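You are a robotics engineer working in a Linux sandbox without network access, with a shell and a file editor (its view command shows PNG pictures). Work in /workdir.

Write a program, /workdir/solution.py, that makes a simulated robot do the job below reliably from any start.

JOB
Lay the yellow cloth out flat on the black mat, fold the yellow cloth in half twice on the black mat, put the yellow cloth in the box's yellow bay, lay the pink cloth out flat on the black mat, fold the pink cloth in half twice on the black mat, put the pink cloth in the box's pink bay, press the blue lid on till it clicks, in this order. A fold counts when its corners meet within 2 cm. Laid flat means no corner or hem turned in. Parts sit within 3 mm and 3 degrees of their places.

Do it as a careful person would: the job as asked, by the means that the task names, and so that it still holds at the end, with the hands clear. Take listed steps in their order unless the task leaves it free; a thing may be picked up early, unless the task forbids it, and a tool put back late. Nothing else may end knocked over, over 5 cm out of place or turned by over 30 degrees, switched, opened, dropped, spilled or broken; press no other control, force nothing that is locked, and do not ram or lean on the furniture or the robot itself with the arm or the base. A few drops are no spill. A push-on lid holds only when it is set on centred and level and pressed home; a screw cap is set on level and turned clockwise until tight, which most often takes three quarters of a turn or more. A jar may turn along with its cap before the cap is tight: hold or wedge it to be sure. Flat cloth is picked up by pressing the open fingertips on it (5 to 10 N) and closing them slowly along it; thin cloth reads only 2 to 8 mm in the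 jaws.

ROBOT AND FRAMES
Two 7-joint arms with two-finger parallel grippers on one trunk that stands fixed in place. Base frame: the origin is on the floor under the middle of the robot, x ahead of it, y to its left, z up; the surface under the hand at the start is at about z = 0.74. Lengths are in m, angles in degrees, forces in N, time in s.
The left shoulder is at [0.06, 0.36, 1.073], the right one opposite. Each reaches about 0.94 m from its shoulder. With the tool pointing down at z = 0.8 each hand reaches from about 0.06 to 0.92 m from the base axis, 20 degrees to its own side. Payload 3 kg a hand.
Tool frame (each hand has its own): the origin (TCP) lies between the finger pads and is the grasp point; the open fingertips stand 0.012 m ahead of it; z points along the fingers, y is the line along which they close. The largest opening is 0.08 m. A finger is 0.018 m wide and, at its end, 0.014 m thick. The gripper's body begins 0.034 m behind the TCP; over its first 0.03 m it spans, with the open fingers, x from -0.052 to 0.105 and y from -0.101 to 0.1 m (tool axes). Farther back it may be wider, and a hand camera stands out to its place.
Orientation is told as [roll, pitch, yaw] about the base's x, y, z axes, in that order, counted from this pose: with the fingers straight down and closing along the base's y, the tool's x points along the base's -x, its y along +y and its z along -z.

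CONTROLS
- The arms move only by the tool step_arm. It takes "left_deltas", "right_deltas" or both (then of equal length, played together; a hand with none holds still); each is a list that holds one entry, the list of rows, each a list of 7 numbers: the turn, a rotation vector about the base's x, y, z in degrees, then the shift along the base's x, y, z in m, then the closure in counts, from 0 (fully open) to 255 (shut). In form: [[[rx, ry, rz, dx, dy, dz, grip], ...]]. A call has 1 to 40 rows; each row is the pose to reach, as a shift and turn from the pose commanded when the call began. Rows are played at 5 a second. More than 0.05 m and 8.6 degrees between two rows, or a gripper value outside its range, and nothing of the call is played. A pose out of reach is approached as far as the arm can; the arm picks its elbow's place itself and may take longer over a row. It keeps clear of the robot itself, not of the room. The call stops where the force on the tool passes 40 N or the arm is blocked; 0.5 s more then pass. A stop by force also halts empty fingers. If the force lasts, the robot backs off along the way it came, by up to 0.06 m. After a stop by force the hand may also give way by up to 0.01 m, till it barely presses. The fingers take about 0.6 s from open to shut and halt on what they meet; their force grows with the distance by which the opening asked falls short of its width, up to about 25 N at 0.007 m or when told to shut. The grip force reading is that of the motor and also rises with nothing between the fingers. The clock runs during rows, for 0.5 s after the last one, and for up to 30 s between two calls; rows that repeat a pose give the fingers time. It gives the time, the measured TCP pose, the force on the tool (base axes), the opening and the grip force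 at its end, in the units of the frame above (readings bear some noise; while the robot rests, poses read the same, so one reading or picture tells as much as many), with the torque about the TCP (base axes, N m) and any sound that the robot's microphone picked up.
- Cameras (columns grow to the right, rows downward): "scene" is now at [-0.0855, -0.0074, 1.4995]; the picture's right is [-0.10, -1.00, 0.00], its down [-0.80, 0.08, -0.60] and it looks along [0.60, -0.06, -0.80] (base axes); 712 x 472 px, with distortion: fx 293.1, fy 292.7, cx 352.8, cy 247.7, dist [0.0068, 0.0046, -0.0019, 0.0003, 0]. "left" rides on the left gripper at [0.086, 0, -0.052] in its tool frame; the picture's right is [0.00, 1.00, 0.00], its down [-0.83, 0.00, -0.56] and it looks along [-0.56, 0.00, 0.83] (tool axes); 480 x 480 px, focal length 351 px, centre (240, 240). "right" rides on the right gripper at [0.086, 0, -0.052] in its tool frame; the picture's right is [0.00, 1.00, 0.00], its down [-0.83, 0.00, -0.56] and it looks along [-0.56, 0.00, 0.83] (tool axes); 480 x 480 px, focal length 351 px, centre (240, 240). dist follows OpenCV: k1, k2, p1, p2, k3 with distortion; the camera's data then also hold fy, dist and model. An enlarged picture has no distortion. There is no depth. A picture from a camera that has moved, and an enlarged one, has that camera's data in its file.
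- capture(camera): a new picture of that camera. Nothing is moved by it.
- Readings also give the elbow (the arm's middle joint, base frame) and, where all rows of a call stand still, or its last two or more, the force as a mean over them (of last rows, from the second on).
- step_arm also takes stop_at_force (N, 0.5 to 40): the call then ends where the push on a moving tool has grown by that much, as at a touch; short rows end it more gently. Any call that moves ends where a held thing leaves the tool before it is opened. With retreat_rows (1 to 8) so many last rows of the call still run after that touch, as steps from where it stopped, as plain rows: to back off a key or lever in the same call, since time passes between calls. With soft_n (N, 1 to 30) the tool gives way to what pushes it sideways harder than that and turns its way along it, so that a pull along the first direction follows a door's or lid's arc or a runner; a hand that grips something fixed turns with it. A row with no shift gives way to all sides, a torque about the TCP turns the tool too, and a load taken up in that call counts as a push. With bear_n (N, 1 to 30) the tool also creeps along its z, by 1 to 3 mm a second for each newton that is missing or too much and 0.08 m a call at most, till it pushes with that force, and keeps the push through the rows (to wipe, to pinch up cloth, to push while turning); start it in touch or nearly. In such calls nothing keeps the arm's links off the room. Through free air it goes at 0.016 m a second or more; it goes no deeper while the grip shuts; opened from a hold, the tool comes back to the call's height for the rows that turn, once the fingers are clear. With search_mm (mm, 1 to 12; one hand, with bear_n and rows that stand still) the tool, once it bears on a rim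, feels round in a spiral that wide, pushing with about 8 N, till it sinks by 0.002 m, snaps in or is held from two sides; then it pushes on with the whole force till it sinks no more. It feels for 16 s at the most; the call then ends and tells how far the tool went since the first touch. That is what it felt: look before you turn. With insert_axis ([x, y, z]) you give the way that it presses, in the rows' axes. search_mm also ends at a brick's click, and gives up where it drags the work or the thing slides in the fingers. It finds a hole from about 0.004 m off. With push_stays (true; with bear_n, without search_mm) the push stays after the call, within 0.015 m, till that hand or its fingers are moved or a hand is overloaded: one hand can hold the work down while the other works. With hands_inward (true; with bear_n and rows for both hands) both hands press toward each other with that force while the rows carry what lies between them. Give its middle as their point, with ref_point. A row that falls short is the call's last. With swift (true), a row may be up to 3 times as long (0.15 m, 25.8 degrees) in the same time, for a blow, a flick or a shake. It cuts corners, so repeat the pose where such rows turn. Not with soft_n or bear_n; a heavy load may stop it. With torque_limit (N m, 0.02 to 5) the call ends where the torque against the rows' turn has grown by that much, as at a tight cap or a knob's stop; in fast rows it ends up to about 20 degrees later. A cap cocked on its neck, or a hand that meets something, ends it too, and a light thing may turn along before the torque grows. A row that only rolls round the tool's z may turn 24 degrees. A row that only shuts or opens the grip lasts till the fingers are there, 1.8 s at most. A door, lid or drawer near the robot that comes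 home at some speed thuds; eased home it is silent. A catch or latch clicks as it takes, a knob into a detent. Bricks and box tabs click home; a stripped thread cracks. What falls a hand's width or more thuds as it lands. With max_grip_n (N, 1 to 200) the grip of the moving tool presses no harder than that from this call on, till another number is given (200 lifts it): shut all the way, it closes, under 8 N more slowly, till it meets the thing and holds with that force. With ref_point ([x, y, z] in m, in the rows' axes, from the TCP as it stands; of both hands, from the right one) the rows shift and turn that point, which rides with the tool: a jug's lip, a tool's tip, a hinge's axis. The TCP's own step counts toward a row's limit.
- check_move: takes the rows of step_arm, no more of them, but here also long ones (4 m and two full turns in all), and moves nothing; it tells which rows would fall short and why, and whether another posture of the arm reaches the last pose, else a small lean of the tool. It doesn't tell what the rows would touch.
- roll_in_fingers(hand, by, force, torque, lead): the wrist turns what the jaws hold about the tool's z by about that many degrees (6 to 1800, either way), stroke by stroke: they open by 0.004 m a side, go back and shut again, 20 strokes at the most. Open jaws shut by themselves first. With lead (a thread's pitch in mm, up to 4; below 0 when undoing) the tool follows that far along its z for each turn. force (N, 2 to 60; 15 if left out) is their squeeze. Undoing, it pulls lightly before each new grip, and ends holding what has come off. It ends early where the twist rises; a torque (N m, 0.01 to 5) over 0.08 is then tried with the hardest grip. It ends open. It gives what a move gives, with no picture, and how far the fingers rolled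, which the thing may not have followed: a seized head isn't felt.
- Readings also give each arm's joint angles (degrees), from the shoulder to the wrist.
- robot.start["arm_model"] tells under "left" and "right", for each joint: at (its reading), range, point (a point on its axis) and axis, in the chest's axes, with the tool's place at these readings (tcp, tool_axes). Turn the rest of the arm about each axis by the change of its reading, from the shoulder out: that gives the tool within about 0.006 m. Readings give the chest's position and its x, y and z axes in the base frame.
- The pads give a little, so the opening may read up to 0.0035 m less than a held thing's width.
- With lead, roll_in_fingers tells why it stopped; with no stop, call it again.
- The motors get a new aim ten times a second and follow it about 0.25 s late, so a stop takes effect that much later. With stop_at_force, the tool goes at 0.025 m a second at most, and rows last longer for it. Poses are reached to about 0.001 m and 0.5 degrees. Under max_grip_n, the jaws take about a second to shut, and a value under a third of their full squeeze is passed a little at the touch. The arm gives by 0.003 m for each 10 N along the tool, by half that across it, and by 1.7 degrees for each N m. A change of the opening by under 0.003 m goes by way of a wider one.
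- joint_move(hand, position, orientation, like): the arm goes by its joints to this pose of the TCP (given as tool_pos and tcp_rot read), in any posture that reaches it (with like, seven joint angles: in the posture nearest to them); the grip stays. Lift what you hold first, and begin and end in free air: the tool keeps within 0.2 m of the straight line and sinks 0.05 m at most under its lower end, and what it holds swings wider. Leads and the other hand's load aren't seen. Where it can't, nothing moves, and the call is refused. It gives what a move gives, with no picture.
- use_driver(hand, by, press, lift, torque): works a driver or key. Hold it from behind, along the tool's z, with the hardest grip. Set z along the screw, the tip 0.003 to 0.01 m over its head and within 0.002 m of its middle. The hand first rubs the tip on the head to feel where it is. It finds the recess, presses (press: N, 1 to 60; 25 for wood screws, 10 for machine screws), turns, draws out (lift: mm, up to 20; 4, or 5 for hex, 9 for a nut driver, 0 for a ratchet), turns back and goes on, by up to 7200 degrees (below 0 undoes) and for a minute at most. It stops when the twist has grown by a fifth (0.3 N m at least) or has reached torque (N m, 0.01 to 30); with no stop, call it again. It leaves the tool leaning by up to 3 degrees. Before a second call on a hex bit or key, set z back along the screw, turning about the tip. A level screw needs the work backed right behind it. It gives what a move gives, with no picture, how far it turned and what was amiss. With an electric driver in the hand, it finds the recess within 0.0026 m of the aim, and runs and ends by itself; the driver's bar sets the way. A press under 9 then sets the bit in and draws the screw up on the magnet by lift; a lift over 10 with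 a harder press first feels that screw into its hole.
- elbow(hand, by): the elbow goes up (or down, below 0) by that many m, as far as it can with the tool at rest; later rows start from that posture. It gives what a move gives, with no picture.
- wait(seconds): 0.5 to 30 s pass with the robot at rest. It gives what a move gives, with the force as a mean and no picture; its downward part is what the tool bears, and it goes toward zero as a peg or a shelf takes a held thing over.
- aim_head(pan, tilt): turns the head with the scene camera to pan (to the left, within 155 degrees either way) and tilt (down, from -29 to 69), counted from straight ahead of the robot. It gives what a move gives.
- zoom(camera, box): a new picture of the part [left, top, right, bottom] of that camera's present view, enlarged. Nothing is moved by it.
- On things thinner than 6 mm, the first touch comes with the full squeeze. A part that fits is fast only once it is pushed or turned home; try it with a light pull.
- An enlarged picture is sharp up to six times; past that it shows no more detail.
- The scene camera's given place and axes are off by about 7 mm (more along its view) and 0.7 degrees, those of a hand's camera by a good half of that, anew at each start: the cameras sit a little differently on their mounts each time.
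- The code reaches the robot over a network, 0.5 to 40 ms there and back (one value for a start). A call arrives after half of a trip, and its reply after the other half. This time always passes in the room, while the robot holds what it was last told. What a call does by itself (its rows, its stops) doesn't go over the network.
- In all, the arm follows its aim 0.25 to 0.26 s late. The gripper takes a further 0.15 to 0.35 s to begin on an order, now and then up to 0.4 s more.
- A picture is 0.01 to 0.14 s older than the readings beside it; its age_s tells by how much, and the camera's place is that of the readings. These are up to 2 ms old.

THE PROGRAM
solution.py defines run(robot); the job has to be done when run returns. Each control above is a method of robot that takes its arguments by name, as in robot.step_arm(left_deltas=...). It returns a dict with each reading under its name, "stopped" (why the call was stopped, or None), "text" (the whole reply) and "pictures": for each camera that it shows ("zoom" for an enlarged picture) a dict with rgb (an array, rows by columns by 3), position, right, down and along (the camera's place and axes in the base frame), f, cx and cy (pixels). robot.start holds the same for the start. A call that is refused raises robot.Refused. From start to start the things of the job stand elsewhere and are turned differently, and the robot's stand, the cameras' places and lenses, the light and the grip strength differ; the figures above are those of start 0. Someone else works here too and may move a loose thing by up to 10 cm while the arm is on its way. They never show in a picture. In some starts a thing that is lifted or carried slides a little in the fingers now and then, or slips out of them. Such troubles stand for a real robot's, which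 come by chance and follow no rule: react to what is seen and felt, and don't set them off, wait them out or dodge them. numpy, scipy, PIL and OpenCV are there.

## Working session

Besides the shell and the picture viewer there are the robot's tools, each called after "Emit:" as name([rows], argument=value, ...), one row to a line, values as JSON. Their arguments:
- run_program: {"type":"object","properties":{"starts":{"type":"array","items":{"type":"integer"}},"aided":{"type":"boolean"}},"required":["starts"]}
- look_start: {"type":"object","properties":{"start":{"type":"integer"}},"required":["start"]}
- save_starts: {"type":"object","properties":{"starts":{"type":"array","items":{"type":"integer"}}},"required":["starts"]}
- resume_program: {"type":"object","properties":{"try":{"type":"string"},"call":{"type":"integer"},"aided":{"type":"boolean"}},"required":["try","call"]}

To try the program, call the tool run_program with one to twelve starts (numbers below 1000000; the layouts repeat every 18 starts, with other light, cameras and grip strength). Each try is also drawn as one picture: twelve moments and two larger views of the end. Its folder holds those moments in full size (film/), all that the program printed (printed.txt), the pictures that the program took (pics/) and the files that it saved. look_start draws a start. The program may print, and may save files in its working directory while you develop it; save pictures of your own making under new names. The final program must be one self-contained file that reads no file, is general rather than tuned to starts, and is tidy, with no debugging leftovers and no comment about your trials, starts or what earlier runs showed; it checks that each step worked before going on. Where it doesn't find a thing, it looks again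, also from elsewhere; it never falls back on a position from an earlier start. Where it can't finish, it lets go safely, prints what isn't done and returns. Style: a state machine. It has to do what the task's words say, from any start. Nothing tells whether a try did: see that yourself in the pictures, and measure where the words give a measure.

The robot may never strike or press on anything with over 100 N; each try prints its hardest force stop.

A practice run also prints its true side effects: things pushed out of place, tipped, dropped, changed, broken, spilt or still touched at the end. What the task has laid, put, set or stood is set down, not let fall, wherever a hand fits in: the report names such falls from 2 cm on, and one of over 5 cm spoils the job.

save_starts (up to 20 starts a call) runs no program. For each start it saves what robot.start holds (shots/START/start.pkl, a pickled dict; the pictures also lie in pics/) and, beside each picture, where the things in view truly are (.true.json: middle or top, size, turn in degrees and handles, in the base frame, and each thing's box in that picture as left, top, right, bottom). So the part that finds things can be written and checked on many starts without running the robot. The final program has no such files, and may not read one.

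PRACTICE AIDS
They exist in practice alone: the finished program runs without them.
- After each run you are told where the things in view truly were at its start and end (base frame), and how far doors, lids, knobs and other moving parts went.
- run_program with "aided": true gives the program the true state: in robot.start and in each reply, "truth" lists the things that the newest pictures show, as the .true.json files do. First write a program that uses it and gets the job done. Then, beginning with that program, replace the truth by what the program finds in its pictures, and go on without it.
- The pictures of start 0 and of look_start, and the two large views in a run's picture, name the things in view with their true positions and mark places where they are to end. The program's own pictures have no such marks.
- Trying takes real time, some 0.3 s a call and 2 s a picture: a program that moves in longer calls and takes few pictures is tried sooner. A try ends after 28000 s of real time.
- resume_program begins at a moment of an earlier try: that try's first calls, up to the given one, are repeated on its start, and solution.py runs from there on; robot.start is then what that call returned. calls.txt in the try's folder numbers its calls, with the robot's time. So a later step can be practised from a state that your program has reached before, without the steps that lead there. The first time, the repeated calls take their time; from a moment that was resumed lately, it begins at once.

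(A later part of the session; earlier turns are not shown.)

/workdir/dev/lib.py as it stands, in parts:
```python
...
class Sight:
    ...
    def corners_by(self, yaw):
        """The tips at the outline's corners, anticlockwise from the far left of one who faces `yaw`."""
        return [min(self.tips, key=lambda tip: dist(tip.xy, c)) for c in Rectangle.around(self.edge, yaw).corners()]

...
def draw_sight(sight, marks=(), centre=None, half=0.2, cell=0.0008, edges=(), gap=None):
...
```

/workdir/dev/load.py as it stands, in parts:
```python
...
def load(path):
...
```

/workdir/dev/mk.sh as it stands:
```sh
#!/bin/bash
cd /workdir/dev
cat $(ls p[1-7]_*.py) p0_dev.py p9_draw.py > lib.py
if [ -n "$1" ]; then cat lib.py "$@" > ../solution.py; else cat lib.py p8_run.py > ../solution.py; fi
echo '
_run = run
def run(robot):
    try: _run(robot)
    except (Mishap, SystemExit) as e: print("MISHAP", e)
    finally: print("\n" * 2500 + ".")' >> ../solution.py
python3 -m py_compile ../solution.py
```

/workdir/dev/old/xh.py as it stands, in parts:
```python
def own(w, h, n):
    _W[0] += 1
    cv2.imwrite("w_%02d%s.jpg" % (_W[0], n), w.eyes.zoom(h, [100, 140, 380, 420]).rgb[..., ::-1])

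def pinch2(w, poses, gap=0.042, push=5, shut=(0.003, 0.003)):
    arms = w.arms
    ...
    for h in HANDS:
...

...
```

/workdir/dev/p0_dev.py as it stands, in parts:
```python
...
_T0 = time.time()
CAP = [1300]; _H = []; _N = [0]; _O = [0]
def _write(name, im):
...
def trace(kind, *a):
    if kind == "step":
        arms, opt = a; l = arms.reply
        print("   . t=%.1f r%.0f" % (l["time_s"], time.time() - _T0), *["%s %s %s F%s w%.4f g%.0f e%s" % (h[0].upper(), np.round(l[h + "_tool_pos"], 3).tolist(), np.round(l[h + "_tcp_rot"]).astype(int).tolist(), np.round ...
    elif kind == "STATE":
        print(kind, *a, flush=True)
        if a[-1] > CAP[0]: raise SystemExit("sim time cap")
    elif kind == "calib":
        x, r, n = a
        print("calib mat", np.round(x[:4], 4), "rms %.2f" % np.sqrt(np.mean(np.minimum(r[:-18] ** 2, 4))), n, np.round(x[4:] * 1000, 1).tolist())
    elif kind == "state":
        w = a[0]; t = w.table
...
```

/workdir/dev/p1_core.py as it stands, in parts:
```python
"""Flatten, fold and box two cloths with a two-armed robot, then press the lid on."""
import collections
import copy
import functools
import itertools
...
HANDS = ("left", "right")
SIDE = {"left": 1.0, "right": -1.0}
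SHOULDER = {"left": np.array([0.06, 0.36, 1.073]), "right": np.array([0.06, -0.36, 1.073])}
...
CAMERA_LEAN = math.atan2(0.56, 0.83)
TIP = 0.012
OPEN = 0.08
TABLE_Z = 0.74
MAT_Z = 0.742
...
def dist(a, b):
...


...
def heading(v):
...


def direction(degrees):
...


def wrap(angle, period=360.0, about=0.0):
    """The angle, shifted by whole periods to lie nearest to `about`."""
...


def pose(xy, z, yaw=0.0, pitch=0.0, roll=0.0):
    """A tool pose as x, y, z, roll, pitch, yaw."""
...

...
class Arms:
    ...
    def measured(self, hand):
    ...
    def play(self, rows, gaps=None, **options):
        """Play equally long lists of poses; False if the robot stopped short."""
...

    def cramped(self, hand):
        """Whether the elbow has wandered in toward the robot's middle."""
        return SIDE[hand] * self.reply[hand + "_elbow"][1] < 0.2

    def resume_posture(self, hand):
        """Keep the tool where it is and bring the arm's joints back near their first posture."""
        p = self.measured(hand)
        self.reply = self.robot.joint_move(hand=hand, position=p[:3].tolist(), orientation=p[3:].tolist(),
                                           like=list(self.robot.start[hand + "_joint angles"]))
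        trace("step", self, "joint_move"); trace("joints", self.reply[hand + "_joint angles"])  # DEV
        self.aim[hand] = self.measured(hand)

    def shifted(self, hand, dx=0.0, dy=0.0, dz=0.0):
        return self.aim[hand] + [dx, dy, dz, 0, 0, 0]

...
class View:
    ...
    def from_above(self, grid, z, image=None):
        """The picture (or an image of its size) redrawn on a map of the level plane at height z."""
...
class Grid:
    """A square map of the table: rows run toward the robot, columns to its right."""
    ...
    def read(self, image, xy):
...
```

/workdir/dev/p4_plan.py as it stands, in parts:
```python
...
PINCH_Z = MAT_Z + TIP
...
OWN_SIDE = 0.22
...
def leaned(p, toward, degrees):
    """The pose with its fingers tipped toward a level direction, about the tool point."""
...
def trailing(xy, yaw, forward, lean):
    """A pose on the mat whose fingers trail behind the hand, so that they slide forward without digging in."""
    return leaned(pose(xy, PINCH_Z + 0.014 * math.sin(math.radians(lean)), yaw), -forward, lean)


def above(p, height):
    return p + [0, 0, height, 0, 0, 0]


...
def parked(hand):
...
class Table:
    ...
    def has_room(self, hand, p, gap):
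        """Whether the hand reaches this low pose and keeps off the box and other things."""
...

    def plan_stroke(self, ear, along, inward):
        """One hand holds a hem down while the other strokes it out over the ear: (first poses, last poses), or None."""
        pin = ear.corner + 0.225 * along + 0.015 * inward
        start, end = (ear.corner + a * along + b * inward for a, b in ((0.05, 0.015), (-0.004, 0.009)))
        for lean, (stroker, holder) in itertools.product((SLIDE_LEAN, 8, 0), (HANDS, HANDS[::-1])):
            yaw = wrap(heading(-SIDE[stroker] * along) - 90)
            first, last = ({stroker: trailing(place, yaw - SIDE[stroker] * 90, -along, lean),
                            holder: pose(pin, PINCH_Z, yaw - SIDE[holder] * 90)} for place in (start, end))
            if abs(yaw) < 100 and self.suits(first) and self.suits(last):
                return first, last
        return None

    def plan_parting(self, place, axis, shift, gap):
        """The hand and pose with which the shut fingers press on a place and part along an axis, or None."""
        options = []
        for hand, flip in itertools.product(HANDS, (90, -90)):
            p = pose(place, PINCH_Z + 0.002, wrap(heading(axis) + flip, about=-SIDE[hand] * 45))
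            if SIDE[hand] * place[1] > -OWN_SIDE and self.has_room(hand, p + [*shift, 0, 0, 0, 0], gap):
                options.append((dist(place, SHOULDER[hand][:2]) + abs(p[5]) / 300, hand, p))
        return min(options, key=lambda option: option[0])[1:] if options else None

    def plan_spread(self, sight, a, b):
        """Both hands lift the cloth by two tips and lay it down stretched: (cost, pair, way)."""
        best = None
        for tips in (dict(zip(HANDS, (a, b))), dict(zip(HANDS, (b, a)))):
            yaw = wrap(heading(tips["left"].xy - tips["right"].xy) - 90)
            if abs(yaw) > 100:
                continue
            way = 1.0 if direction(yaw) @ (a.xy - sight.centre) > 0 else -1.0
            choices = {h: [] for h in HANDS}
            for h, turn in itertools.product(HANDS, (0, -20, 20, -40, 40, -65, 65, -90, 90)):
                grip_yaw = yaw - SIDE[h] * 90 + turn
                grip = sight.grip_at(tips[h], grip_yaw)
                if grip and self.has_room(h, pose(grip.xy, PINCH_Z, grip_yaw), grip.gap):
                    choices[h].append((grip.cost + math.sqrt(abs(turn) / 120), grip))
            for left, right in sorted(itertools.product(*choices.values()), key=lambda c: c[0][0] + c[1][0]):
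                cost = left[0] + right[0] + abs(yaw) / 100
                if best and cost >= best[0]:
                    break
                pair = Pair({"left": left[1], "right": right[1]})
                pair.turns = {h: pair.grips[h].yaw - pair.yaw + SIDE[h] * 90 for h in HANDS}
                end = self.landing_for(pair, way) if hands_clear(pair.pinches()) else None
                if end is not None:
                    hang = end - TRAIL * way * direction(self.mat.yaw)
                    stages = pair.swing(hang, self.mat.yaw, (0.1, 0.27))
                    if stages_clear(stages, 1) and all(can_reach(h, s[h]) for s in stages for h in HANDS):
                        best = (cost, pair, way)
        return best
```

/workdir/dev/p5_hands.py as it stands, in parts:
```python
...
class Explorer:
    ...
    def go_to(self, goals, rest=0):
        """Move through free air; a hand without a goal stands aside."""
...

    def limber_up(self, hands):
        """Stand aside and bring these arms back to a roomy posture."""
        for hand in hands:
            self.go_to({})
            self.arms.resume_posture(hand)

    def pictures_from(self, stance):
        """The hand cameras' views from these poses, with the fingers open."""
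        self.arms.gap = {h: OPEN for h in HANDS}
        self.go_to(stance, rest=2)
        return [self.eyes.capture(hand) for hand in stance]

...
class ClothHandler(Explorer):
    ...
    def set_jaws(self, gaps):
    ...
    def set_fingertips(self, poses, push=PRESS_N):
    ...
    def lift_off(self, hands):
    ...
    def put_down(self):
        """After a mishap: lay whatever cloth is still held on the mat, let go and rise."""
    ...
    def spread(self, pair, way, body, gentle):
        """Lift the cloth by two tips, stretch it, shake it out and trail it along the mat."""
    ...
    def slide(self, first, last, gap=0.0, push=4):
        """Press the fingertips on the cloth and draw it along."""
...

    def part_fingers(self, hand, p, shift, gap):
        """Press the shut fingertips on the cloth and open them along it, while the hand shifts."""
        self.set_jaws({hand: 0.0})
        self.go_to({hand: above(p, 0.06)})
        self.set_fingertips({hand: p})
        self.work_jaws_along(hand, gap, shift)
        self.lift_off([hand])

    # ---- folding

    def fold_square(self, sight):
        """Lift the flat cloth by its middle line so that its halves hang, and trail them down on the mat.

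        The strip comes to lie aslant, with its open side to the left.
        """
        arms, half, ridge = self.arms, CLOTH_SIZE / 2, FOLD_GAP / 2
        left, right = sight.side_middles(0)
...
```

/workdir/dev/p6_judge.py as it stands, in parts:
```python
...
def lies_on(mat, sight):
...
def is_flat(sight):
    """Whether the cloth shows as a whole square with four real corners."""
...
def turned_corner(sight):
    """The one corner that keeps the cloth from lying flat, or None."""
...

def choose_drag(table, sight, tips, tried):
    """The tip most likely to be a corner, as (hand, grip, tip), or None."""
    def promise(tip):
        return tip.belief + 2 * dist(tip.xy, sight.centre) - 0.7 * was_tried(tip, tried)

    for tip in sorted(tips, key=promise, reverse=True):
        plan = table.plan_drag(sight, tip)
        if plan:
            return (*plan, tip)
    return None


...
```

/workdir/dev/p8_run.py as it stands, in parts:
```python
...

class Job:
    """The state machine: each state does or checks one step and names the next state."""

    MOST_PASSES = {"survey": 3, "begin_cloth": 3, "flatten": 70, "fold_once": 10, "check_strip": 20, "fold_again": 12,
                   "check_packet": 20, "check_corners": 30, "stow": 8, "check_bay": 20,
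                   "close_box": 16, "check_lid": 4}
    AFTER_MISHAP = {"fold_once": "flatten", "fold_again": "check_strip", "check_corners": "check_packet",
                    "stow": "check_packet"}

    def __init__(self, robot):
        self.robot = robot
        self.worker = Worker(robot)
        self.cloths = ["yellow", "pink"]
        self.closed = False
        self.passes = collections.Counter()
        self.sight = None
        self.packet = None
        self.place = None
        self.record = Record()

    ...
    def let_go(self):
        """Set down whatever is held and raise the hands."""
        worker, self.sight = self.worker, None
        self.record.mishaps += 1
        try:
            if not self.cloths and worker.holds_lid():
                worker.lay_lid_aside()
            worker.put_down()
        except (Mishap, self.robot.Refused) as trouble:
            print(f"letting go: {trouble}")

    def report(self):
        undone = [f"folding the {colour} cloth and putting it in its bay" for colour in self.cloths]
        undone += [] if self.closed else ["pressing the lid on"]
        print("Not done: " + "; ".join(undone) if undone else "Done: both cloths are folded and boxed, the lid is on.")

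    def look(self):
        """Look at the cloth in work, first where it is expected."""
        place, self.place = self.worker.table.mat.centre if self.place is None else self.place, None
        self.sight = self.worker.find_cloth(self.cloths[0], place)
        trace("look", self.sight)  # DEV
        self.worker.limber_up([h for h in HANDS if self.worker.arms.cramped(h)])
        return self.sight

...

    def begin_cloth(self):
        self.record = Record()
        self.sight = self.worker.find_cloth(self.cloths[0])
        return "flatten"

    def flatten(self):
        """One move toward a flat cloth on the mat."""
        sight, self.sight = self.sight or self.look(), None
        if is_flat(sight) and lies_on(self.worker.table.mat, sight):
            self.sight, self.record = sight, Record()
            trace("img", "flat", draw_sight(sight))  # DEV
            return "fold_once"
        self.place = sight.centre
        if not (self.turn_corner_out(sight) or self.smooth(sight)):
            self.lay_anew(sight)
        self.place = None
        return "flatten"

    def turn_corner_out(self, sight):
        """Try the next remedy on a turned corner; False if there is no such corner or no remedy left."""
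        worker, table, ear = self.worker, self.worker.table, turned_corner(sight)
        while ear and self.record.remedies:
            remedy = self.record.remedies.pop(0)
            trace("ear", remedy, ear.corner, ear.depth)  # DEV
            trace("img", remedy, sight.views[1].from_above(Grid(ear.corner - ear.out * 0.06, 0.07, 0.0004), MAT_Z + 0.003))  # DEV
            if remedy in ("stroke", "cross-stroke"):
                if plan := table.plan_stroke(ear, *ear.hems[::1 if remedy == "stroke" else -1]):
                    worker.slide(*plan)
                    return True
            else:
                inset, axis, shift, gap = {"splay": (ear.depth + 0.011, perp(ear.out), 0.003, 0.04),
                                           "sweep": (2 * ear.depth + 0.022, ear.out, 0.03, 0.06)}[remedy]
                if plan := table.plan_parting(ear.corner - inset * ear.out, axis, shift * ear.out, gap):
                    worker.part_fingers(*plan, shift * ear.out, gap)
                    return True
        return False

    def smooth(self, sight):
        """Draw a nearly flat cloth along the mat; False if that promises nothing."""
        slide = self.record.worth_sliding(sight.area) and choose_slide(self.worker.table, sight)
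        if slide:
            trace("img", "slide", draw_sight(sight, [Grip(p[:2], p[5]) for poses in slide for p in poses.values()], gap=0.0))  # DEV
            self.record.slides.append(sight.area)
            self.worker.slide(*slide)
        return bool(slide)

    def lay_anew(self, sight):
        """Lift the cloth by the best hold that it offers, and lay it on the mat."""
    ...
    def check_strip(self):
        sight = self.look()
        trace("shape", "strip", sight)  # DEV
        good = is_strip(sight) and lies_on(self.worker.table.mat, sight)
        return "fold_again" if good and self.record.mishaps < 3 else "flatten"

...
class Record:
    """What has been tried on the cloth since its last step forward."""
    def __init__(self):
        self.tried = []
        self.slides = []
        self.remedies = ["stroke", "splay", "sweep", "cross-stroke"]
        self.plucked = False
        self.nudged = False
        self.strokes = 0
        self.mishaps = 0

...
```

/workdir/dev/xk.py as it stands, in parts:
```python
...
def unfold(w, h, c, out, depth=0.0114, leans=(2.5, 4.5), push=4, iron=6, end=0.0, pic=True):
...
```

```bash
cd /workdir; grep -n -B3 -A1 "out of reach" runs/119_start101/printed.txt | cut -c1-420 | head -40; grep -n -B2 -A2 "out of reach" runs/120_start101/printed.txt | cut -c1-420
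```

```text
967-   . t=1275.9 r2142 L [0.494, 0.222, 0.759] [15, 0, -90] F[6, -3, 8] w0.0000 g13 e[0.27, 0.27, 1.31] R [0.494, -0.009, 0.759] [-15, 0, 90] F[6, -2, 7] w0.0000 g17 e[0.26, -0.22, 1.29] {'bear_n': 4} 
968-   . t=1277.0 r2144 L [0.491, 0.224, 0.833] [15, 0, -90] F[0, 0, 0] w0.0000 g12 e[0.22, 0.19, 1.31] R [0.492, -0.01, 0.834] [-15, 0, 90] F[1, 0, 0] w0.0000 g17 e[0.23, -0.26, 1.33]  
969-STATE flatten 58 t 1277
970:   . t=1278.2 r2144 L [0.503, 0.225, 0.861] [10, 2, -78] F[0, -1, 1] w0.0797 g0 e[0.24, 0.23, 1.31] R [0.505, -0.006, 0.864] [-9, 3, 77] F[0, 0, 1] w0.0798 g0 e[0.22, -0.26, 1.34] {'swift': True}  left hand out of reach, approached as far as the arm can: row 1 (row 1: joint 5, 6 at its end (1 is at the shoulder); short by 0.003 m and 1.0 degrees)
971:flatten: a pose was out of reach
972-   . t=1278.9 r2145 L [0.504, 0.225, 0.86] [10, 2, -78] F[0, 1, 1] w0.0797 g0 e[0.24, 0.23, 1.31] R [0.505, -0.006, 0.864] [-10, 3, 77] F[0, 0, 0] w0.0798 g0 e[0.22, -0.26, 1.34]  
973-   . t=1279.6 r2146 L [0.503, 0.225, 0.86] [10, 2, -78] F[0, 0, -1] w0.0797 g0 e[0.24, 0.23, 1.31] R [0.505, -0.006, 0.864] [-10, 3, 77] F[0, 0, 0] w0.0798 g0 e[0.22, -0.26, 1.34]  
974-STATE flatten 59 t 1280
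975:   . t=1280.3 r2146 L [0.503, 0.225, 0.862] [10, 2, -78] F[1, 0, 1] w0.0797 g0 e[0.24, 0.23, 1.31] R [0.519, -0.007, 0.896] [-4, 5, 64] F[0, 0, 1] w0.0798 g0 e[0.22, -0.27, 1.34] {'swift': True}  left hand out of reach, approached as far as the arm can: row 1 (row 1: joint 5, 6 at its end (1 is at the shoulder); short by 0.034 m and 14.0 degrees)
976:flatten: a pose was out of reach
977-   . t=1281.1 r2147 L [0.503, 0.225, 0.861] [10, 2, -78] F[1, -1, 0] w0.0797 g0 e[0.24, 0.23, 1.31] R [0.519, -0.007, 0.896] [-4, 5, 64] F[0, 0, 0] w0.0798 g0 e[0.22, -0.27, 1.34]  
978-   . t=1281.8 r2147 L [0.503, 0.225, 0.861] [10, 2, -78] F[1, -1, 0] w0.0797 g0 e[0.24, 0.23, 1.31] R [0.519, -0.007, 0.896] [-4, 5, 64] F[0, -1, 0] w0.0798 g0 e[0.22, -0.27, 1.34]  
979-STATE flatten 60 t 1282
980:   . t=1282.5 r2148 L [0.503, 0.226, 0.862] [11, 2, -78] F[0, -1, 0] w0.0797 g0 e[0.24, 0.23, 1.32] R [0.531, -0.006, 0.92] [1, 7, 54] F[0, 0, 0] w0.0798 g0 e[0.23, -0.27, 1.34] {'swift': True}  left hand out of reach, approached as far as the arm can: row 1 (row 1: joint 5, 6 at its end (1 is at the shoulder); short by 0.033 m and 14.0 degrees)
981:flatten: a pose was out of reach
982-   . t=1283.2 r2148 L [0.503, 0.226, 0.862] [10, 2, -78] F[0, 0, 0] w0.0797 g0 e[0.24, 0.23, 1.32] R [0.531, -0.006, 0.92] [0, 7, 54] F[-1, 0, 0] w0.0798 g0 e[0.23, -0.27, 1.34]  
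983-   . t=1284.0 r2148 L [0.503, 0.226, 0.862] [10, 2, -78] F[1, 0, 0] w0.0797 g0 e[0.24, 0.23, 1.32] R [0.531, -0.006, 0.92] [0, 7, 54] F[1, 0, 1] w0.0798 g0 e[0.23, -0.27, 1.34]  
984-STATE flatten 61 t 1284
985:   . t=1284.7 r2149 L [0.503, 0.226, 0.863] [10, 2, -77] F[-1, 0, 0] w0.0797 g0 e[0.24, 0.23, 1.31] R [0.54, -0.003, 0.943] [4, 9, 45] F[0, 1, 0] w0.0798 g0 e[0.24, -0.27, 1.34] {'swift': True}  left hand out of reach, approached as far as the arm can: row 1 (row 1: joint 5, 6 at its end (1 is at the shoulder); short by 0.034 m and 14.0 degrees)
986:flatten: a pose was out of reach
987-   . t=1285.4 r2149 L [0.503, 0.226, 0.863] [10, 2, -77] F[0, -1, 0] w0.0797 g0 e[0.24, 0.23, 1.31] R [0.54, -0.004, 0.942] [4, 9, 45] F[0, 0, 0] w0.0798 g0 e[0.24, -0.27, 1.34]  
988-   . t=1286.1 r2150 L [0.503, 0.226, 0.863] [10, 2, -77] F[-1, 0, 0] w0.0797 g0 e[0.24, 0.23, 1.31] R [0.54, -0.004, 0.942] [4, 9, 45] F[-1, 0, 1] w0.0798 g0 e[0.24, -0.27, 1.34]  
989-STATE flatten 62 t 1286
990:   . t=1287.0 r2151 L [0.503, 0.226, 0.864] [10, 1, -77] F[0, -1, 0] w0.0797 g0 e[0.24, 0.23, 1.32] R [0.548, -0.004, 0.962] [8, 11, 37] F[0, 1, 0] w0.0798 g0 e[0.24, -0.27, 1.33] {'swift': True}  left hand out of reach, approached as far as the arm can: row 1 (row 1: joint 5, 6 at its end (1 is at the shoulder); short by 0.032 m and 14.0 degrees)
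991:flatten: a pose was out of reach
992-   . t=1287.7 r2151 L [0.503, 0.226, 0.864] [10, 1, -77] F[0, 0, 0] w0.0797 g0 e[0.24, 0.23, 1.32] R [0.548, -0.004, 0.962] [8, 11, 37] F[-1, 0, 0] w0.0798 g0 e[0.24, -0.27, 1.33]  
993-   . t=1288.4 r2151 L [0.503, 0.226, 0.864] [10, 1, -77] F[0, 0, 1] w0.0797 g0 e[0.24, 0.23, 1.32] R [0.548, -0.004, 0.962] [8, 11, 37] F[0, 0, 0] w0.0798 g0 e[0.24, -0.27, 1.33]  
994-STATE flatten 63 t 1288
995:   . t=1289.2 r2152 L [0.504, 0.226, 0.866] [10, 1, -76] F[0, 1, 0] w0.0797 g0 e[0.24, 0.23, 1.32] R [0.554, -0.003, 0.976] [10, 12, 31] F[0, 0, 0] w0.0798 g0 e[0.24, -0.28, 1.33] {'swift': True}  left hand out of reach, approached as far as the arm can: row 1 (row 1: joint 5, 6 at its end (1 is at the shoulder); short by 0.033 m and 14.0 degrees)
996:flatten: a pose was out of reach
997-   . t=1290.0 r2152 L [0.504, 0.226, 0.866] [10, 1, -76] F[0, 0, 0] w0.0797 g0 e[0.24, 0.23, 1.32] R [0.554, -0.003, 0.976] [10, 12, 31] F[0, 0, 0] w0.0798 g0 e[0.24, -0.28, 1.33]  
998-   . t=1290.7 r2153 L [0.504, 0.226, 0.866] [10, 1, -76] F[1, 0, 0] w0.0797 g0 e[0.24, 0.23, 1.32] R [0.554, -0.003, 0.976] [10, 12, 31] F[0, 0, 1] w0.0798 g0 e[0.24, -0.28, 1.33]  
999-STATE flatten 64 t 1291
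1000:   . t=1291.4 r2153 L [0.503, 0.226, 0.866] [10, 1, -76] F[0, 0, 0] w0.0797 g0 e[0.24, 0.23, 1.32] R [0.558, -0.001, 0.988] [12, 13, 26] F[0, 0, 0] w0.0798 g0 e[0.24, -0.28, 1.33] {'swift': True}  left hand out of reach, approached as far as the arm can: row 1 (row 1: joint 5, 6 at its end (1 is at the shoulder); short by 0.033 m and 14.0 degrees)
1001:flatten: a pose was out of reach
1002-   . t=1292.1 r2154 L [0.503, 0.226, 0.866] [10, 1, -76] F[0, 0, 1] w0.0797 g0 e[0.24, 0.23, 1.32] R [0.558, -0.002, 0.988] [12, 13, 26] F[0, 0, 0] w0.0798 g0 e[0.24, -0.28, 1.33]  
1003-   . t=1292.8 r2154 L [0.503, 0.226, 0.866] [10, 1, -76] F[-1, 0, 1] w0.0797 g0 e[0.24, 0.23, 1.32] R [0.558, -0.002, 0.988] [12, 13, 26] F[0, 0, 1] w0.0798 g0 e[0.24, -0.28, 1.33]  
1004-STATE flatten 65 t 1293
1005:   . t=1293.6 r2155 L [0.503, 0.227, 0.868] [11, 1, -76] F[1, 0, 0] w0.0797 g0 e[0.24, 0.24, 1.32] R [0.564, -0.002, 0.999] [14, 14, 22] F[0, 1, -1] w0.0798 g0 e[0.24, -0.28, 1.33] {'swift': True}  left hand out of reach, approached as far as the arm can: row 1 (row 1: joint 5, 6 at its end (1 is at the shoulder); short by 0.033 m and 14.0 degrees)
1006:flatten: a pose was out of reach
8-suits False True
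9-   . t=321.3 r460 L [0.682, 0.456, 0.994] [-19, 32, 0] F[1, 0, 0] w0.0000 g18 e[0.33, 0.42, 1.24] R [0.449, -0.478, 1.084] [0, 0, 0] F[-1, -1, 0] w0.0001 g20 e[-0.01, -0.4, 1.39] {'max_grip_n': 200} 
10:   . t=326.5 r464 L [0.615, 0.462, 0.812] [0, 0, -124] F[0, -2, 0] w0.0000 g18 e[0.25, 0.49, 1.3] R [0.516, 0.305, 0.826] [0, 0, 56] F[0, 0, 0] w0.0001 g20 e[0.25, -0.09, 1.06] {'swift': True}  right hand out of reach, approached as far as the arm can: row 15 (row 15: the arm is stretched; short by 0.015 m and 0.0 degrees)
11:MISHAP a pose was out of reach
12-
13-
```

```bash
cd /workdir; python3 -c "
import pickle,glob
f=sorted(glob.glob('shots/*/start.pkl'))[0]
s=pickle.load(open(f,'rb')); print(s['arm_model']['left']); print(s['left_joint angles'])
"; grep -h "^joints" runs/*/printed.txt | tail -5; cat dev/xh.py | head -30
```

```text
{'at': [1.6, -8.39, 4.21, 138.58, 0.81, 49.79, 5.23], 'range': [[-164.0, 164.0], [-99.0, 99.0], [-164.0, 164.0], [6.0, 174.0], [-164.0, 164.0], [-33.0, 179.0], [-209.0, 119.0]], 'point': [[0.06, 0.36, 0.0], [0.06, 0.36, 0.0], [0.0139, 0.3613, 0.3126], [0.0951, 0.353, 0.3246], [0.4401, 0.3202, 0.1397], [0.4401, 0.3202, 0.1397], [0.5277, 0.3122, 0.0327]], 'axis': [[0.0, 0.0, -1.0], [0.0278, 0.9996, 0.0], [0.1458, -0.0041, -0.9893], [0.1003, 0.9949, 0.0107], [-0.7604, 0.0697, 0.6457], [0.0913, 0.9958, 0.0], [0.0001, 0.0, 1.0]], 'slides': [False, False, False, False, False, False, False], 'tcp': [0.5277, 0.3122, -0.0673], 'tool_axes': [[-1.0, 0.0002, 0.0001], [0.0002, 1.0, 0.0], [-0.0001, 0.0, -1.0]]}
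[1.6, -8.4, 4.2, 138.6, 0.8, 49.8, 5.2]
joints [-8.5, -25.8, -7.7, 143.2, -3.8, 62.4, -13.4]
joints [6.7, -27.0, -21.7, 142.5, -11.0, 63.5, -7.9]
def variant():
    k = int(open("/workdir/dev/variant.txt").read()); open("/workdir/dev/variant.txt", "w").write(str(k + 1)); print("VARIANT", k); return k
def wide_pic(w):
    _O[0] += 1; cv2.imwrite("%02d_own%02d.jpg" % (_N[0], _O[0]), w.eyes.zoom("left", [90, 170, 390, 470]).rgb[60:400, :, ::-1])
def see_hem(w, colour, hem, inward):
    yaw = wrap(heading(inward), about=-90)
    whole = w.pictures_from({"left": aimed([*(hem - inward * 0.04), MAT_Z + 0.17], [*hem, MAT_Z], yaw)})[0]
    close = w.eyes.zoom_on(whole, with_height(Rectangle(hem, yaw, (0.06, 0.09)).corners(), MAT_Z))
    upper, square, bared = bared_hem(close, colour, hem, inward); print("bared %.4f" % bared, round(wrap(heading(square) - yaw), 1))
    return upper, square, bared
def hem_pose(upper, square, back, lean):
    return leaned(pose(upper - square * back, PINCH_Z + 0.008 * math.sin(math.radians(lean)), wrap(heading(square), about=-90)), square, lean)
def hem_trial(w, p, gap, push, strokes, grip=200, undo=True):
    arms = w.arms; h = "left"
    arms.set_gap({h: gap}, max_grip_n=200)
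    if arms.aim[h][2] > 0.83: w.go_to({h: above(p, 0.075)})
    w.set_fingertips({h: rolled(p, strokes[0][0])}, push)
    roll = strokes[0][0]
    for r, g in strokes:
        if r != roll:
            arms.play({h: [rolled(arms.aim[h], r - roll)] * 3}, bear_n=push); roll = r
        lv = lever(w, h)
        for _ in range(3):
            if arms.play({h: [arms.aim[h]]}, {h: [g]}, bear_n=push, max_grip_n=grip): break
        print("  stroke", r, g, "lever %.3f" % lv, "w", arms.width(h), arms.force(h).round()); wide_pic(w)
    arms.move({h: arms.shifted(h, dz=0.015)}, rest=2); print("  lifted", arms.width(h)); wide_pic(w)
    if undo:
        arms.move({h: above(p, 0.005)}); w.touch_down([h])
        for _ in range(3):
            if arms.play({h: [arms.aim[h]]}, {h: [gap]}, bear_n=5, max_grip_n=200): break
```

```bash
cd /workdir; for f in $(grep -l "^ear " runs/*/printed.txt); do echo -n "$f: "; grep "^ear \|STATE fold_once\|^   spread \|^   drag \|^   slide " $f | sed -E 's/^ear ([a-z-]+) \[.*\] (.*)/\1:\2/; s/STATE fold_once.*/FLAT/; s/^   (spread|drag|slide).*/\1/' | tr '\n' ' ' | cut -c1-700; echo; done
```

```text
runs/075_start18/printed.txt: drag spread spread spread drag spread drag spread drag spread spread slide slide slide spread slide ear [0.5684, 0.1403] 0.0102 ear [0.301, -0.0934] 0.0076 spread slide spread slide ear [0.5671, -0.1055] 0.0111 FLAT drag spread spread slide FLAT spread slide FLAT slide FLAT spread spread spread spread spread 

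runs/075_start22/printed.txt: drag spread spread spread spread spread slide ear [0.7735, 0.2024] 0.0083 ear [0.7742, 0.2045] 0.0089 spread slide slide spread slide slide spread slide slide slide spread slide ear [0.5086, 0.1908] 0.0147 ear [0.5096, 0.1895] 0.0076 spread slide spread slide FLAT drag spread spread spread spread spread slide ear [0.7595, -0.0646] 0.0095 slide ear [0.739, -0.0657] 0.0076 slide ear [0.7144, -0.0739] 0.0076 spread slide FLAT slide FLAT drag drag spread 

runs/081_start19/printed.txt: spread drag spread slide FLAT slide FLAT drag spread spread slide FLAT spread spread slide FLAT stroke:0.0073 slide FLAT spread spread slide FLAT spread spread spread spread slide FLAT FLAT FLAT spread spread slide FLAT 

runs/081_start25/printed.txt: drag spread spread spread slide slide slide spread slide FLAT drag drag spread spread spread spread spread drag spread spread spread spread spread spread spread spread spread slide slide stroke:0.0063 splay:0.0096 sweep:0.0099 slide cross-stroke:0.0142 spread slide spread slide FLAT drag drag spread spread spread spread 

runs/119_start100/printed.txt: drag spread spread spread spread spread slide stroke:0.0071 slide slide FLAT drag drag drag spread spread spread slide slide slide spread slide FLAT drag spread spread spread spread spread spread slide stroke:0.0069 splay:0.0069 FLAT 

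runs/119_start101/printed.txt: drag drag spread spread spread spread spread slide stroke:0.0147 splay:0.0147 sweep:0.012 cross-stroke:0.0108 slide slide spread slide spread slide slide stroke:0.0064 FLAT spread spread spread slide slide slide stroke:0.0086 splay:0.0086 sweep:0.0086 cross-stroke:0.0086 spread slide stroke:0.0097 splay:0.0097 sweep:0.0101 cross-stroke:0.0117 slide slide spread slide stroke:0.009 splay:0.009 sweep:0.009 cross-stroke:0.009 slide slide spread slide stroke:0.0097 splay:0.0097 sweep:0.0114 cross-stroke:0.0085 slide slide spread slide stroke:0.0075 splay:0.0075 sweep:0.0099 cross-stroke:0.0099 slide slide spread slide stroke:0.0078 splay:0.0078 sweep:0.0078 cross-stroke:0.0078 slide slide spread 
```

```bash
cd /workdir/dev; mkdir -p old/v9; cp p*.py old/v9/; python3 - <<'EOF'
import re
def sub(f, a, b, n=1):
    s = open(f).read(); assert s.count(a) >= 1, (f, a); open(f, "w").write(s.replace(a, b) if n == 0 else s.replace(a, b, n))
def between(f, a, b, new):
    s = open(f).read(); i = s.index(a); j = s.index(b, i); open(f, "w").write(s[:i] + new + s[j:])

# ---- core
sub("p1_core.py", "import collections\nimport copy", "import collections\nimport contextlib\nimport copy")
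between("p1_core.py", "    def cramped(self, hand):", "    def shifted(", '''    def cramped(self, hand):
        """Whether the elbow has wandered in toward the robot's middle, or the wrist is wound up."""
        return SIDE[hand] * self.reply[hand + "_elbow"][1] < 0.2 or abs(self.reply[hand + "_joint angles"][4]) > 120

    def resume_posture(self, hand, p):
        """Go by the joints to a pose, in about the posture that the arm had at first."""
        self.reply = self.robot.joint_move(hand=hand, position=p[:3].tolist(), orientation=p[3:].tolist(),
                                           like=list(self.robot.start[hand + "_joint angles"]))
        trace("step", self, "joint_move"); trace("joints", self.reply[hand + "_joint angles"])  # DEV
        self.aim[hand] = p
        self.aim[hand] = self.measured(hand)

''')
between("p5_hands.py", "    def limber_up(self, hands):", "    def pictures_from(", '''    def limber_up(self):
        """Stand aside and bring a cramped arm back to a roomy posture."""
        for hand in [h for h in HANDS if self.arms.cramped(h)]:
            with contextlib.suppress(Mishap):
                self.go_to({})
            with contextlib.suppress(self.robot.Refused):
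                self.arms.resume_posture(hand, parked(hand))

''')
sub("p8_run.py", "        self.worker.limber_up([h for h in HANDS if self.worker.arms.cramped(h)])\n", "        self.worker.limber_up()\n")
sub("p8_run.py", "            worker.put_down()\n", "            worker.put_down()\n            worker.limber_up()\n")

# ---- unfolding an ear
between("p4_plan.py", "    def plan_parting(", "    def plan_spread(", '''    def plan_unfold(self, ear):
        """One finger pins the cloth behind an ear, the other skims out over it: (hand, poses, gaps), or None."""
        width = 2 * max(ear.depth, 0.0114) + 0.006
        gaps, hovers = np.linspace(0, width, round(width / 0.005) + 1), np.linspace(0.0006, 0.0034, round(width / 0.005) + 1)
        pin = ear.corner - ear.out * (width + FINGER)
        options = []
        for hand, flip in itertools.product(HANDS, (90, -90)):
            yaw = wrap(heading(ear.out) + flip, about=-SIDE[hand] * 45)
            poses = [skimming(pin, ear.out, yaw, gap, hover) for gap, hover in zip(gaps, hovers)]
            if SIDE[hand] * pin[1] > -OWN_SIDE and self.has_room(hand, poses[-1], width - 0.02):
                options.append((dist(pin, SHOULDER[hand][:2]) + abs(yaw) / 300, hand, poses, list(gaps)))
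        return min(options, key=lambda option: option[0])[1:] if options else None

''')
sub("p4_plan.py", "def above(p, height):", '''def skimming(pin, out, yaw, gap, hover):
    """A pose with one fingertip on the mat at `pin`, and the other `gap` farther out and `hover` higher."""
    slope = hover / (gap + FINGER)
    return leaned(pose(pin + out * gap / 2, PINCH_Z + (gap / 2 + FINGER) * slope, yaw), out, math.degrees(slope))


def above(p, height):''')
sub("p1_core.py", "TIP = 0.012\n", "TIP = 0.012\nFINGER = 0.014\n")
sub("p4_plan.py", "PINCH_Z + 0.014 * math.sin", "PINCH_Z + FINGER * math.sin")
between("p5_hands.py", "    def part_fingers(", "    # ---- folding", '''    def unfold(self, hand, poses, gaps, out):
        """Turn a corner that lies on the cloth back out with one finger, and press its crease flat."""
        arms = self.arms
        self.set_jaws({hand: 0.0})
        self.go_to({hand: above(poses[0], 0.06)})
        self.set_fingertips({hand: poses[0]}, 4)
        rise = arms.aim[hand][2] - poses[0][2]
        arms.play({hand: [above(p, rise) for p in poses]}, {hand: gaps[1:] + gaps[-1:]}, bear_n=4, max_grip_n=200)
        rise, pin = arms.aim[hand][2] - poses[-1][2], poses[0][:2]
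        arms.play({hand: [above(skimming(pin, out, poses[0][5], gaps[-1], hover), rise)
                          for hover in (0.0015, 0.0, -0.0008, -0.0008)]}, bear_n=6)
        self.lift_off([hand])

''')
sub("p4_plan.py", "    def plan_spread(self, sight, a, b):\n        \"\"\"Both hands lift the cloth by two tips and lay it down stretched: (cost, pair, way).\"\"\"",
    "    def plan_spread(self, sight, a, b, side=1.0):\n        \"\"\"Both hands lift the cloth by two tips and lay it stretched, on its other side if side is -1: (cost, pair, way).\"\"\"")
sub("p4_plan.py", "way = 1.0 if direction(yaw) @ (a.xy - sight.centre) > 0 else -1.0", "way = side if direction(yaw) @ (a.xy - sight.centre) > 0 else -side")
sub("p6_judge.py", "def choose_drag(", '''def choose_turn_over(table, sight, ear):
    """The spread by a hem away from an ear that lays the cloth on its other side, as (pair, way), or None."""
    corners = sight.corners_by(0)
    hems = [(a, b) for a, b in zip(corners, corners[1:] + corners[:1])
            if min(dist(a.xy, ear.corner), dist(b.xy, ear.corner)) > 0.1]
    plans = [plan for a, b in hems if (plan := table.plan_spread(sight, a, b, side=-1.0))]
    return min(plans, key=lambda plan: plan[0])[1:] if plans else None


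def choose_drag(''')
between("p8_run.py", "    def flatten(self):", "    def smooth(self", '''    def flatten(self):
        """One move toward a flat cloth on the mat."""
        sight, self.sight = self.sight or self.look(), None
        ear = turned_corner(sight)
        hopeless = ear and self.turnovers == MOST_TURNOVERS and self.record.remedies == ["turn over"]
        if (is_flat(sight) or hopeless) and lies_on(self.worker.table.mat, sight):
            self.flaws |= {f"turning out one corner of the {self.cloths[0]} cloth"} if hopeless else set()
            self.sight, self.record = sight, Record()
            trace("img", "flat", draw_sight(sight))  # DEV
            return "fold_once"
        self.place = sight.centre
        if not (ear and self.turn_out(ear, sight) or self.smooth(sight)):
            self.lay_anew(sight)
        self.place = None
        return "flatten"

    def turn_out(self, ear, sight):
        """Try the next remedy on a turned corner; False if none is left."""
        worker, table, remedies = self.worker, self.worker.table, self.record.remedies
        while remedies:
            remedy = remedies.pop(0)
            trace("ear", remedy, ear.corner, ear.depth)  # DEV
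            trace("img", remedy.replace(" ", ""), sight.views[1].from_above(Grid(ear.corner - ear.out * 0.06, 0.07, 0.0004), MAT_Z + 0.003))  # DEV
            if remedy == "stroke" and (plan := table.plan_stroke(ear)):
                worker.slide(*plan)
                return True
            if remedy == "unfold" and (plan := table.plan_unfold(ear)):
                worker.unfold(*plan, ear.out)
                return True
            if remedy == "turn over" and self.turnovers < MOST_TURNOVERS and (plan := choose_turn_over(table, sight, ear)):
                self.turnovers += 1
                self.record = Record()
                self.record.remedies.remove("stroke")
                worker.spread(*plan, sight.centre, gentle=True)
                return True
        return False

''')
sub("p8_run.py", '["stroke", "splay", "sweep", "cross-stroke"]', '["stroke", "unfold", "unfold", "turn over"]')
sub("p8_run.py", "class Job:", "MOST_TURNOVERS = 3\n\n\nclass Job:")
sub("p8_run.py", "        self.closed = False\n", "        self.closed = False\n        self.flaws = set()\n        self.turnovers = 0\n")
sub("p8_run.py", "    def begin_cloth(self):\n        self.record = Record()\n", "    def begin_cloth(self):\n        self.record, self.turnovers = Record(), 0\n")
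sub("p8_run.py", '''undone = [f"folding the {colour} cloth and putting it in its bay" for colour in self.cloths]''', '''undone = sorted(self.flaws) + [f"folding the {colour} cloth and putting it in its bay" for colour in self.cloths]''')
sub("p8_run.py", "self.record.mishaps < 3 else", "self.record.mishaps < 5 else")
sub("p4_plan.py", "    def plan_stroke(self, ear, along, inward):", "    def plan_stroke(self, ear):")
sub("p4_plan.py", "        pin = ear.corner + 0.225 * along", "        along, inward = ear.hems\n        pin = ear.corner + 0.225 * along")
sub("p0_dev.py", "CAP = [1300]", "CAP = [3000]")
sub("p0_dev.py", 'g%.0f e%s" %', 'g%.0f e%s j%.0f" %')
sub("p0_dev.py", 'np.round(l[h + "_elbow"], 2).tolist())', 'np.round(l[h + "_elbow"], 2).tolist(), l[h + "_joint angles"][4])')
EOF
./mk.sh
```

```text
(no output)
```

Emit:
run_program(starts=[102,103])

```text
start 102: the program ran to its end; ended at 1197 s after 1040 calls; force stops 0; side effects: none; picture: runs/137_start102/film.png
truly, at the start (base frame, m): yellow cloth middle [0.546, 0.369, 0.762]; black mat top [0.645, 0.02, 0.742], turned -90.0 degrees; box's yellow bay top [0.567, -0.255, 0.744], turned -90.0 degrees; pink cloth middle [0.799, 0.299, 0.757]; box's pink bay top [0.742, -0.255, 0.744], turned -90.0 degrees; blue lid middle [0.685, -0.465, 0.757], turned -89.0 degrees; grey wipe box middle [0.655, -0.255, 0.76], turned -90.0 degrees
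truly, at the end (base frame, m): yellow cloth middle [0.567, -0.25, 0.749]; black mat top [0.645, 0.02, 0.742], turned -90.0 degrees; box's yellow bay top [0.569, -0.256, 0.744], turned -90.0 degrees; pink cloth middle [0.741, -0.255, 0.749]; box's pink bay top [0.744, -0.256, 0.744], turned -90.0 degrees; blue lid middle [0.656, -0.256, 0.791], turned -90.0 degrees; thumb nut middle [0.525, -0.71, 0.746], turned -90.0 degrees; ring nut middle [0.59, -0.675, 0.744], turned -90.0 degrees; folded work t-shirt middle [0.675, 0.678, 0.769], turned -89.0 degrees; yellow knob middle [0.665, -0.665, 0.749], turned -160.0 degrees; ring nut middle [0.59, -0.722, 0.744], turned -90.0 degrees; folded work t-shirt middle [0.671, 0.668, 0.749], turned -91.0 degrees; thumb nut middle [0.525, -0.77, 0.746], turned -90.0 degrees; grey wipe box middle [0.656, -0.256, 0.76], turned -90.0 degrees



































































































































































































































































































































































































































































































































































































































































































































































































































































































































































































































































































































































































































































































































































































































































































































































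






























































































































































































































































































































































































































































































































































































































































































































































































































































































































































































































.

start 103: the program ran to its end; ended at 1088 s after 947 calls; force stops 3, the hardest at 40 N; side effects: none; picture: runs/137_start103/film.png
truly, at the start (base frame, m): yellow cloth middle [0.487, 0.347, 0.76]; black mat top [0.545, 0.07, 0.742], turned -90.0 degrees; box's yellow bay top [0.467, -0.205, 0.744], turned -90.0 degrees; pink cloth middle [0.727, 0.308, 0.757]; box's pink bay top [0.642, -0.205, 0.744], turned -90.0 degrees; blue lid middle [0.579, -0.42, 0.757], turned -90.0 degrees; grey wipe box middle [0.555, -0.205, 0.76], turned -90.0 degrees; folded work t-shirt middle [0.575, 0.728, 0.769], turned -89.0 degrees; folded work t-shirt middle [0.571, 0.718, 0.749], turned -91.0 degrees
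truly, at the end (base frame, m): yellow cloth middle [0.468, -0.195, 0.75]; black mat top [0.545, 0.07, 0.742], turned -90.0 degrees; box's yellow bay top [0.467, -0.206, 0.744], turned -90.0 degrees; pink cloth middle [0.643, -0.207, 0.75]; box's pink bay top [0.642, -0.206, 0.744], turned -90.0 degrees; blue lid middle [0.555, -0.206, 0.791], turned -90.0 degrees; ring nut middle [0.49, -0.625, 0.744], turned -90.0 degrees; yellow knob middle [0.565, -0.615, 0.749], turned -160.0 degrees; thumb nut middle [0.425, -0.66, 0.746], turned -90.0 degrees; ring nut middle [0.49, -0.672, 0.744], turned -90.0 degrees; blue knob middle [0.565, -0.667, 0.749], turned -110.0 degrees; folded work t-shirt middle [0.575, 0.728, 0.769], turned -89.0 degrees; thumb nut middle [0.425, -0.72, 0.746], turned -90.0 degrees; ring nut middle [0.49, -0.719, 0.744], turned -90.0 degrees; folded work t-shirt middle [0.571, 0.718, 0.749], turned -91.0 degrees; red knob middle [0.565, -0.719, 0.749], turned -50.0 degrees











































































































































































































































































































































































































































































































































































































































































































































































































































































































































































































































































































































































































































































































































































































































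






















































































































































































































































































































































































































































































































































































































































































































































































































































































































































































































































































































































.
```

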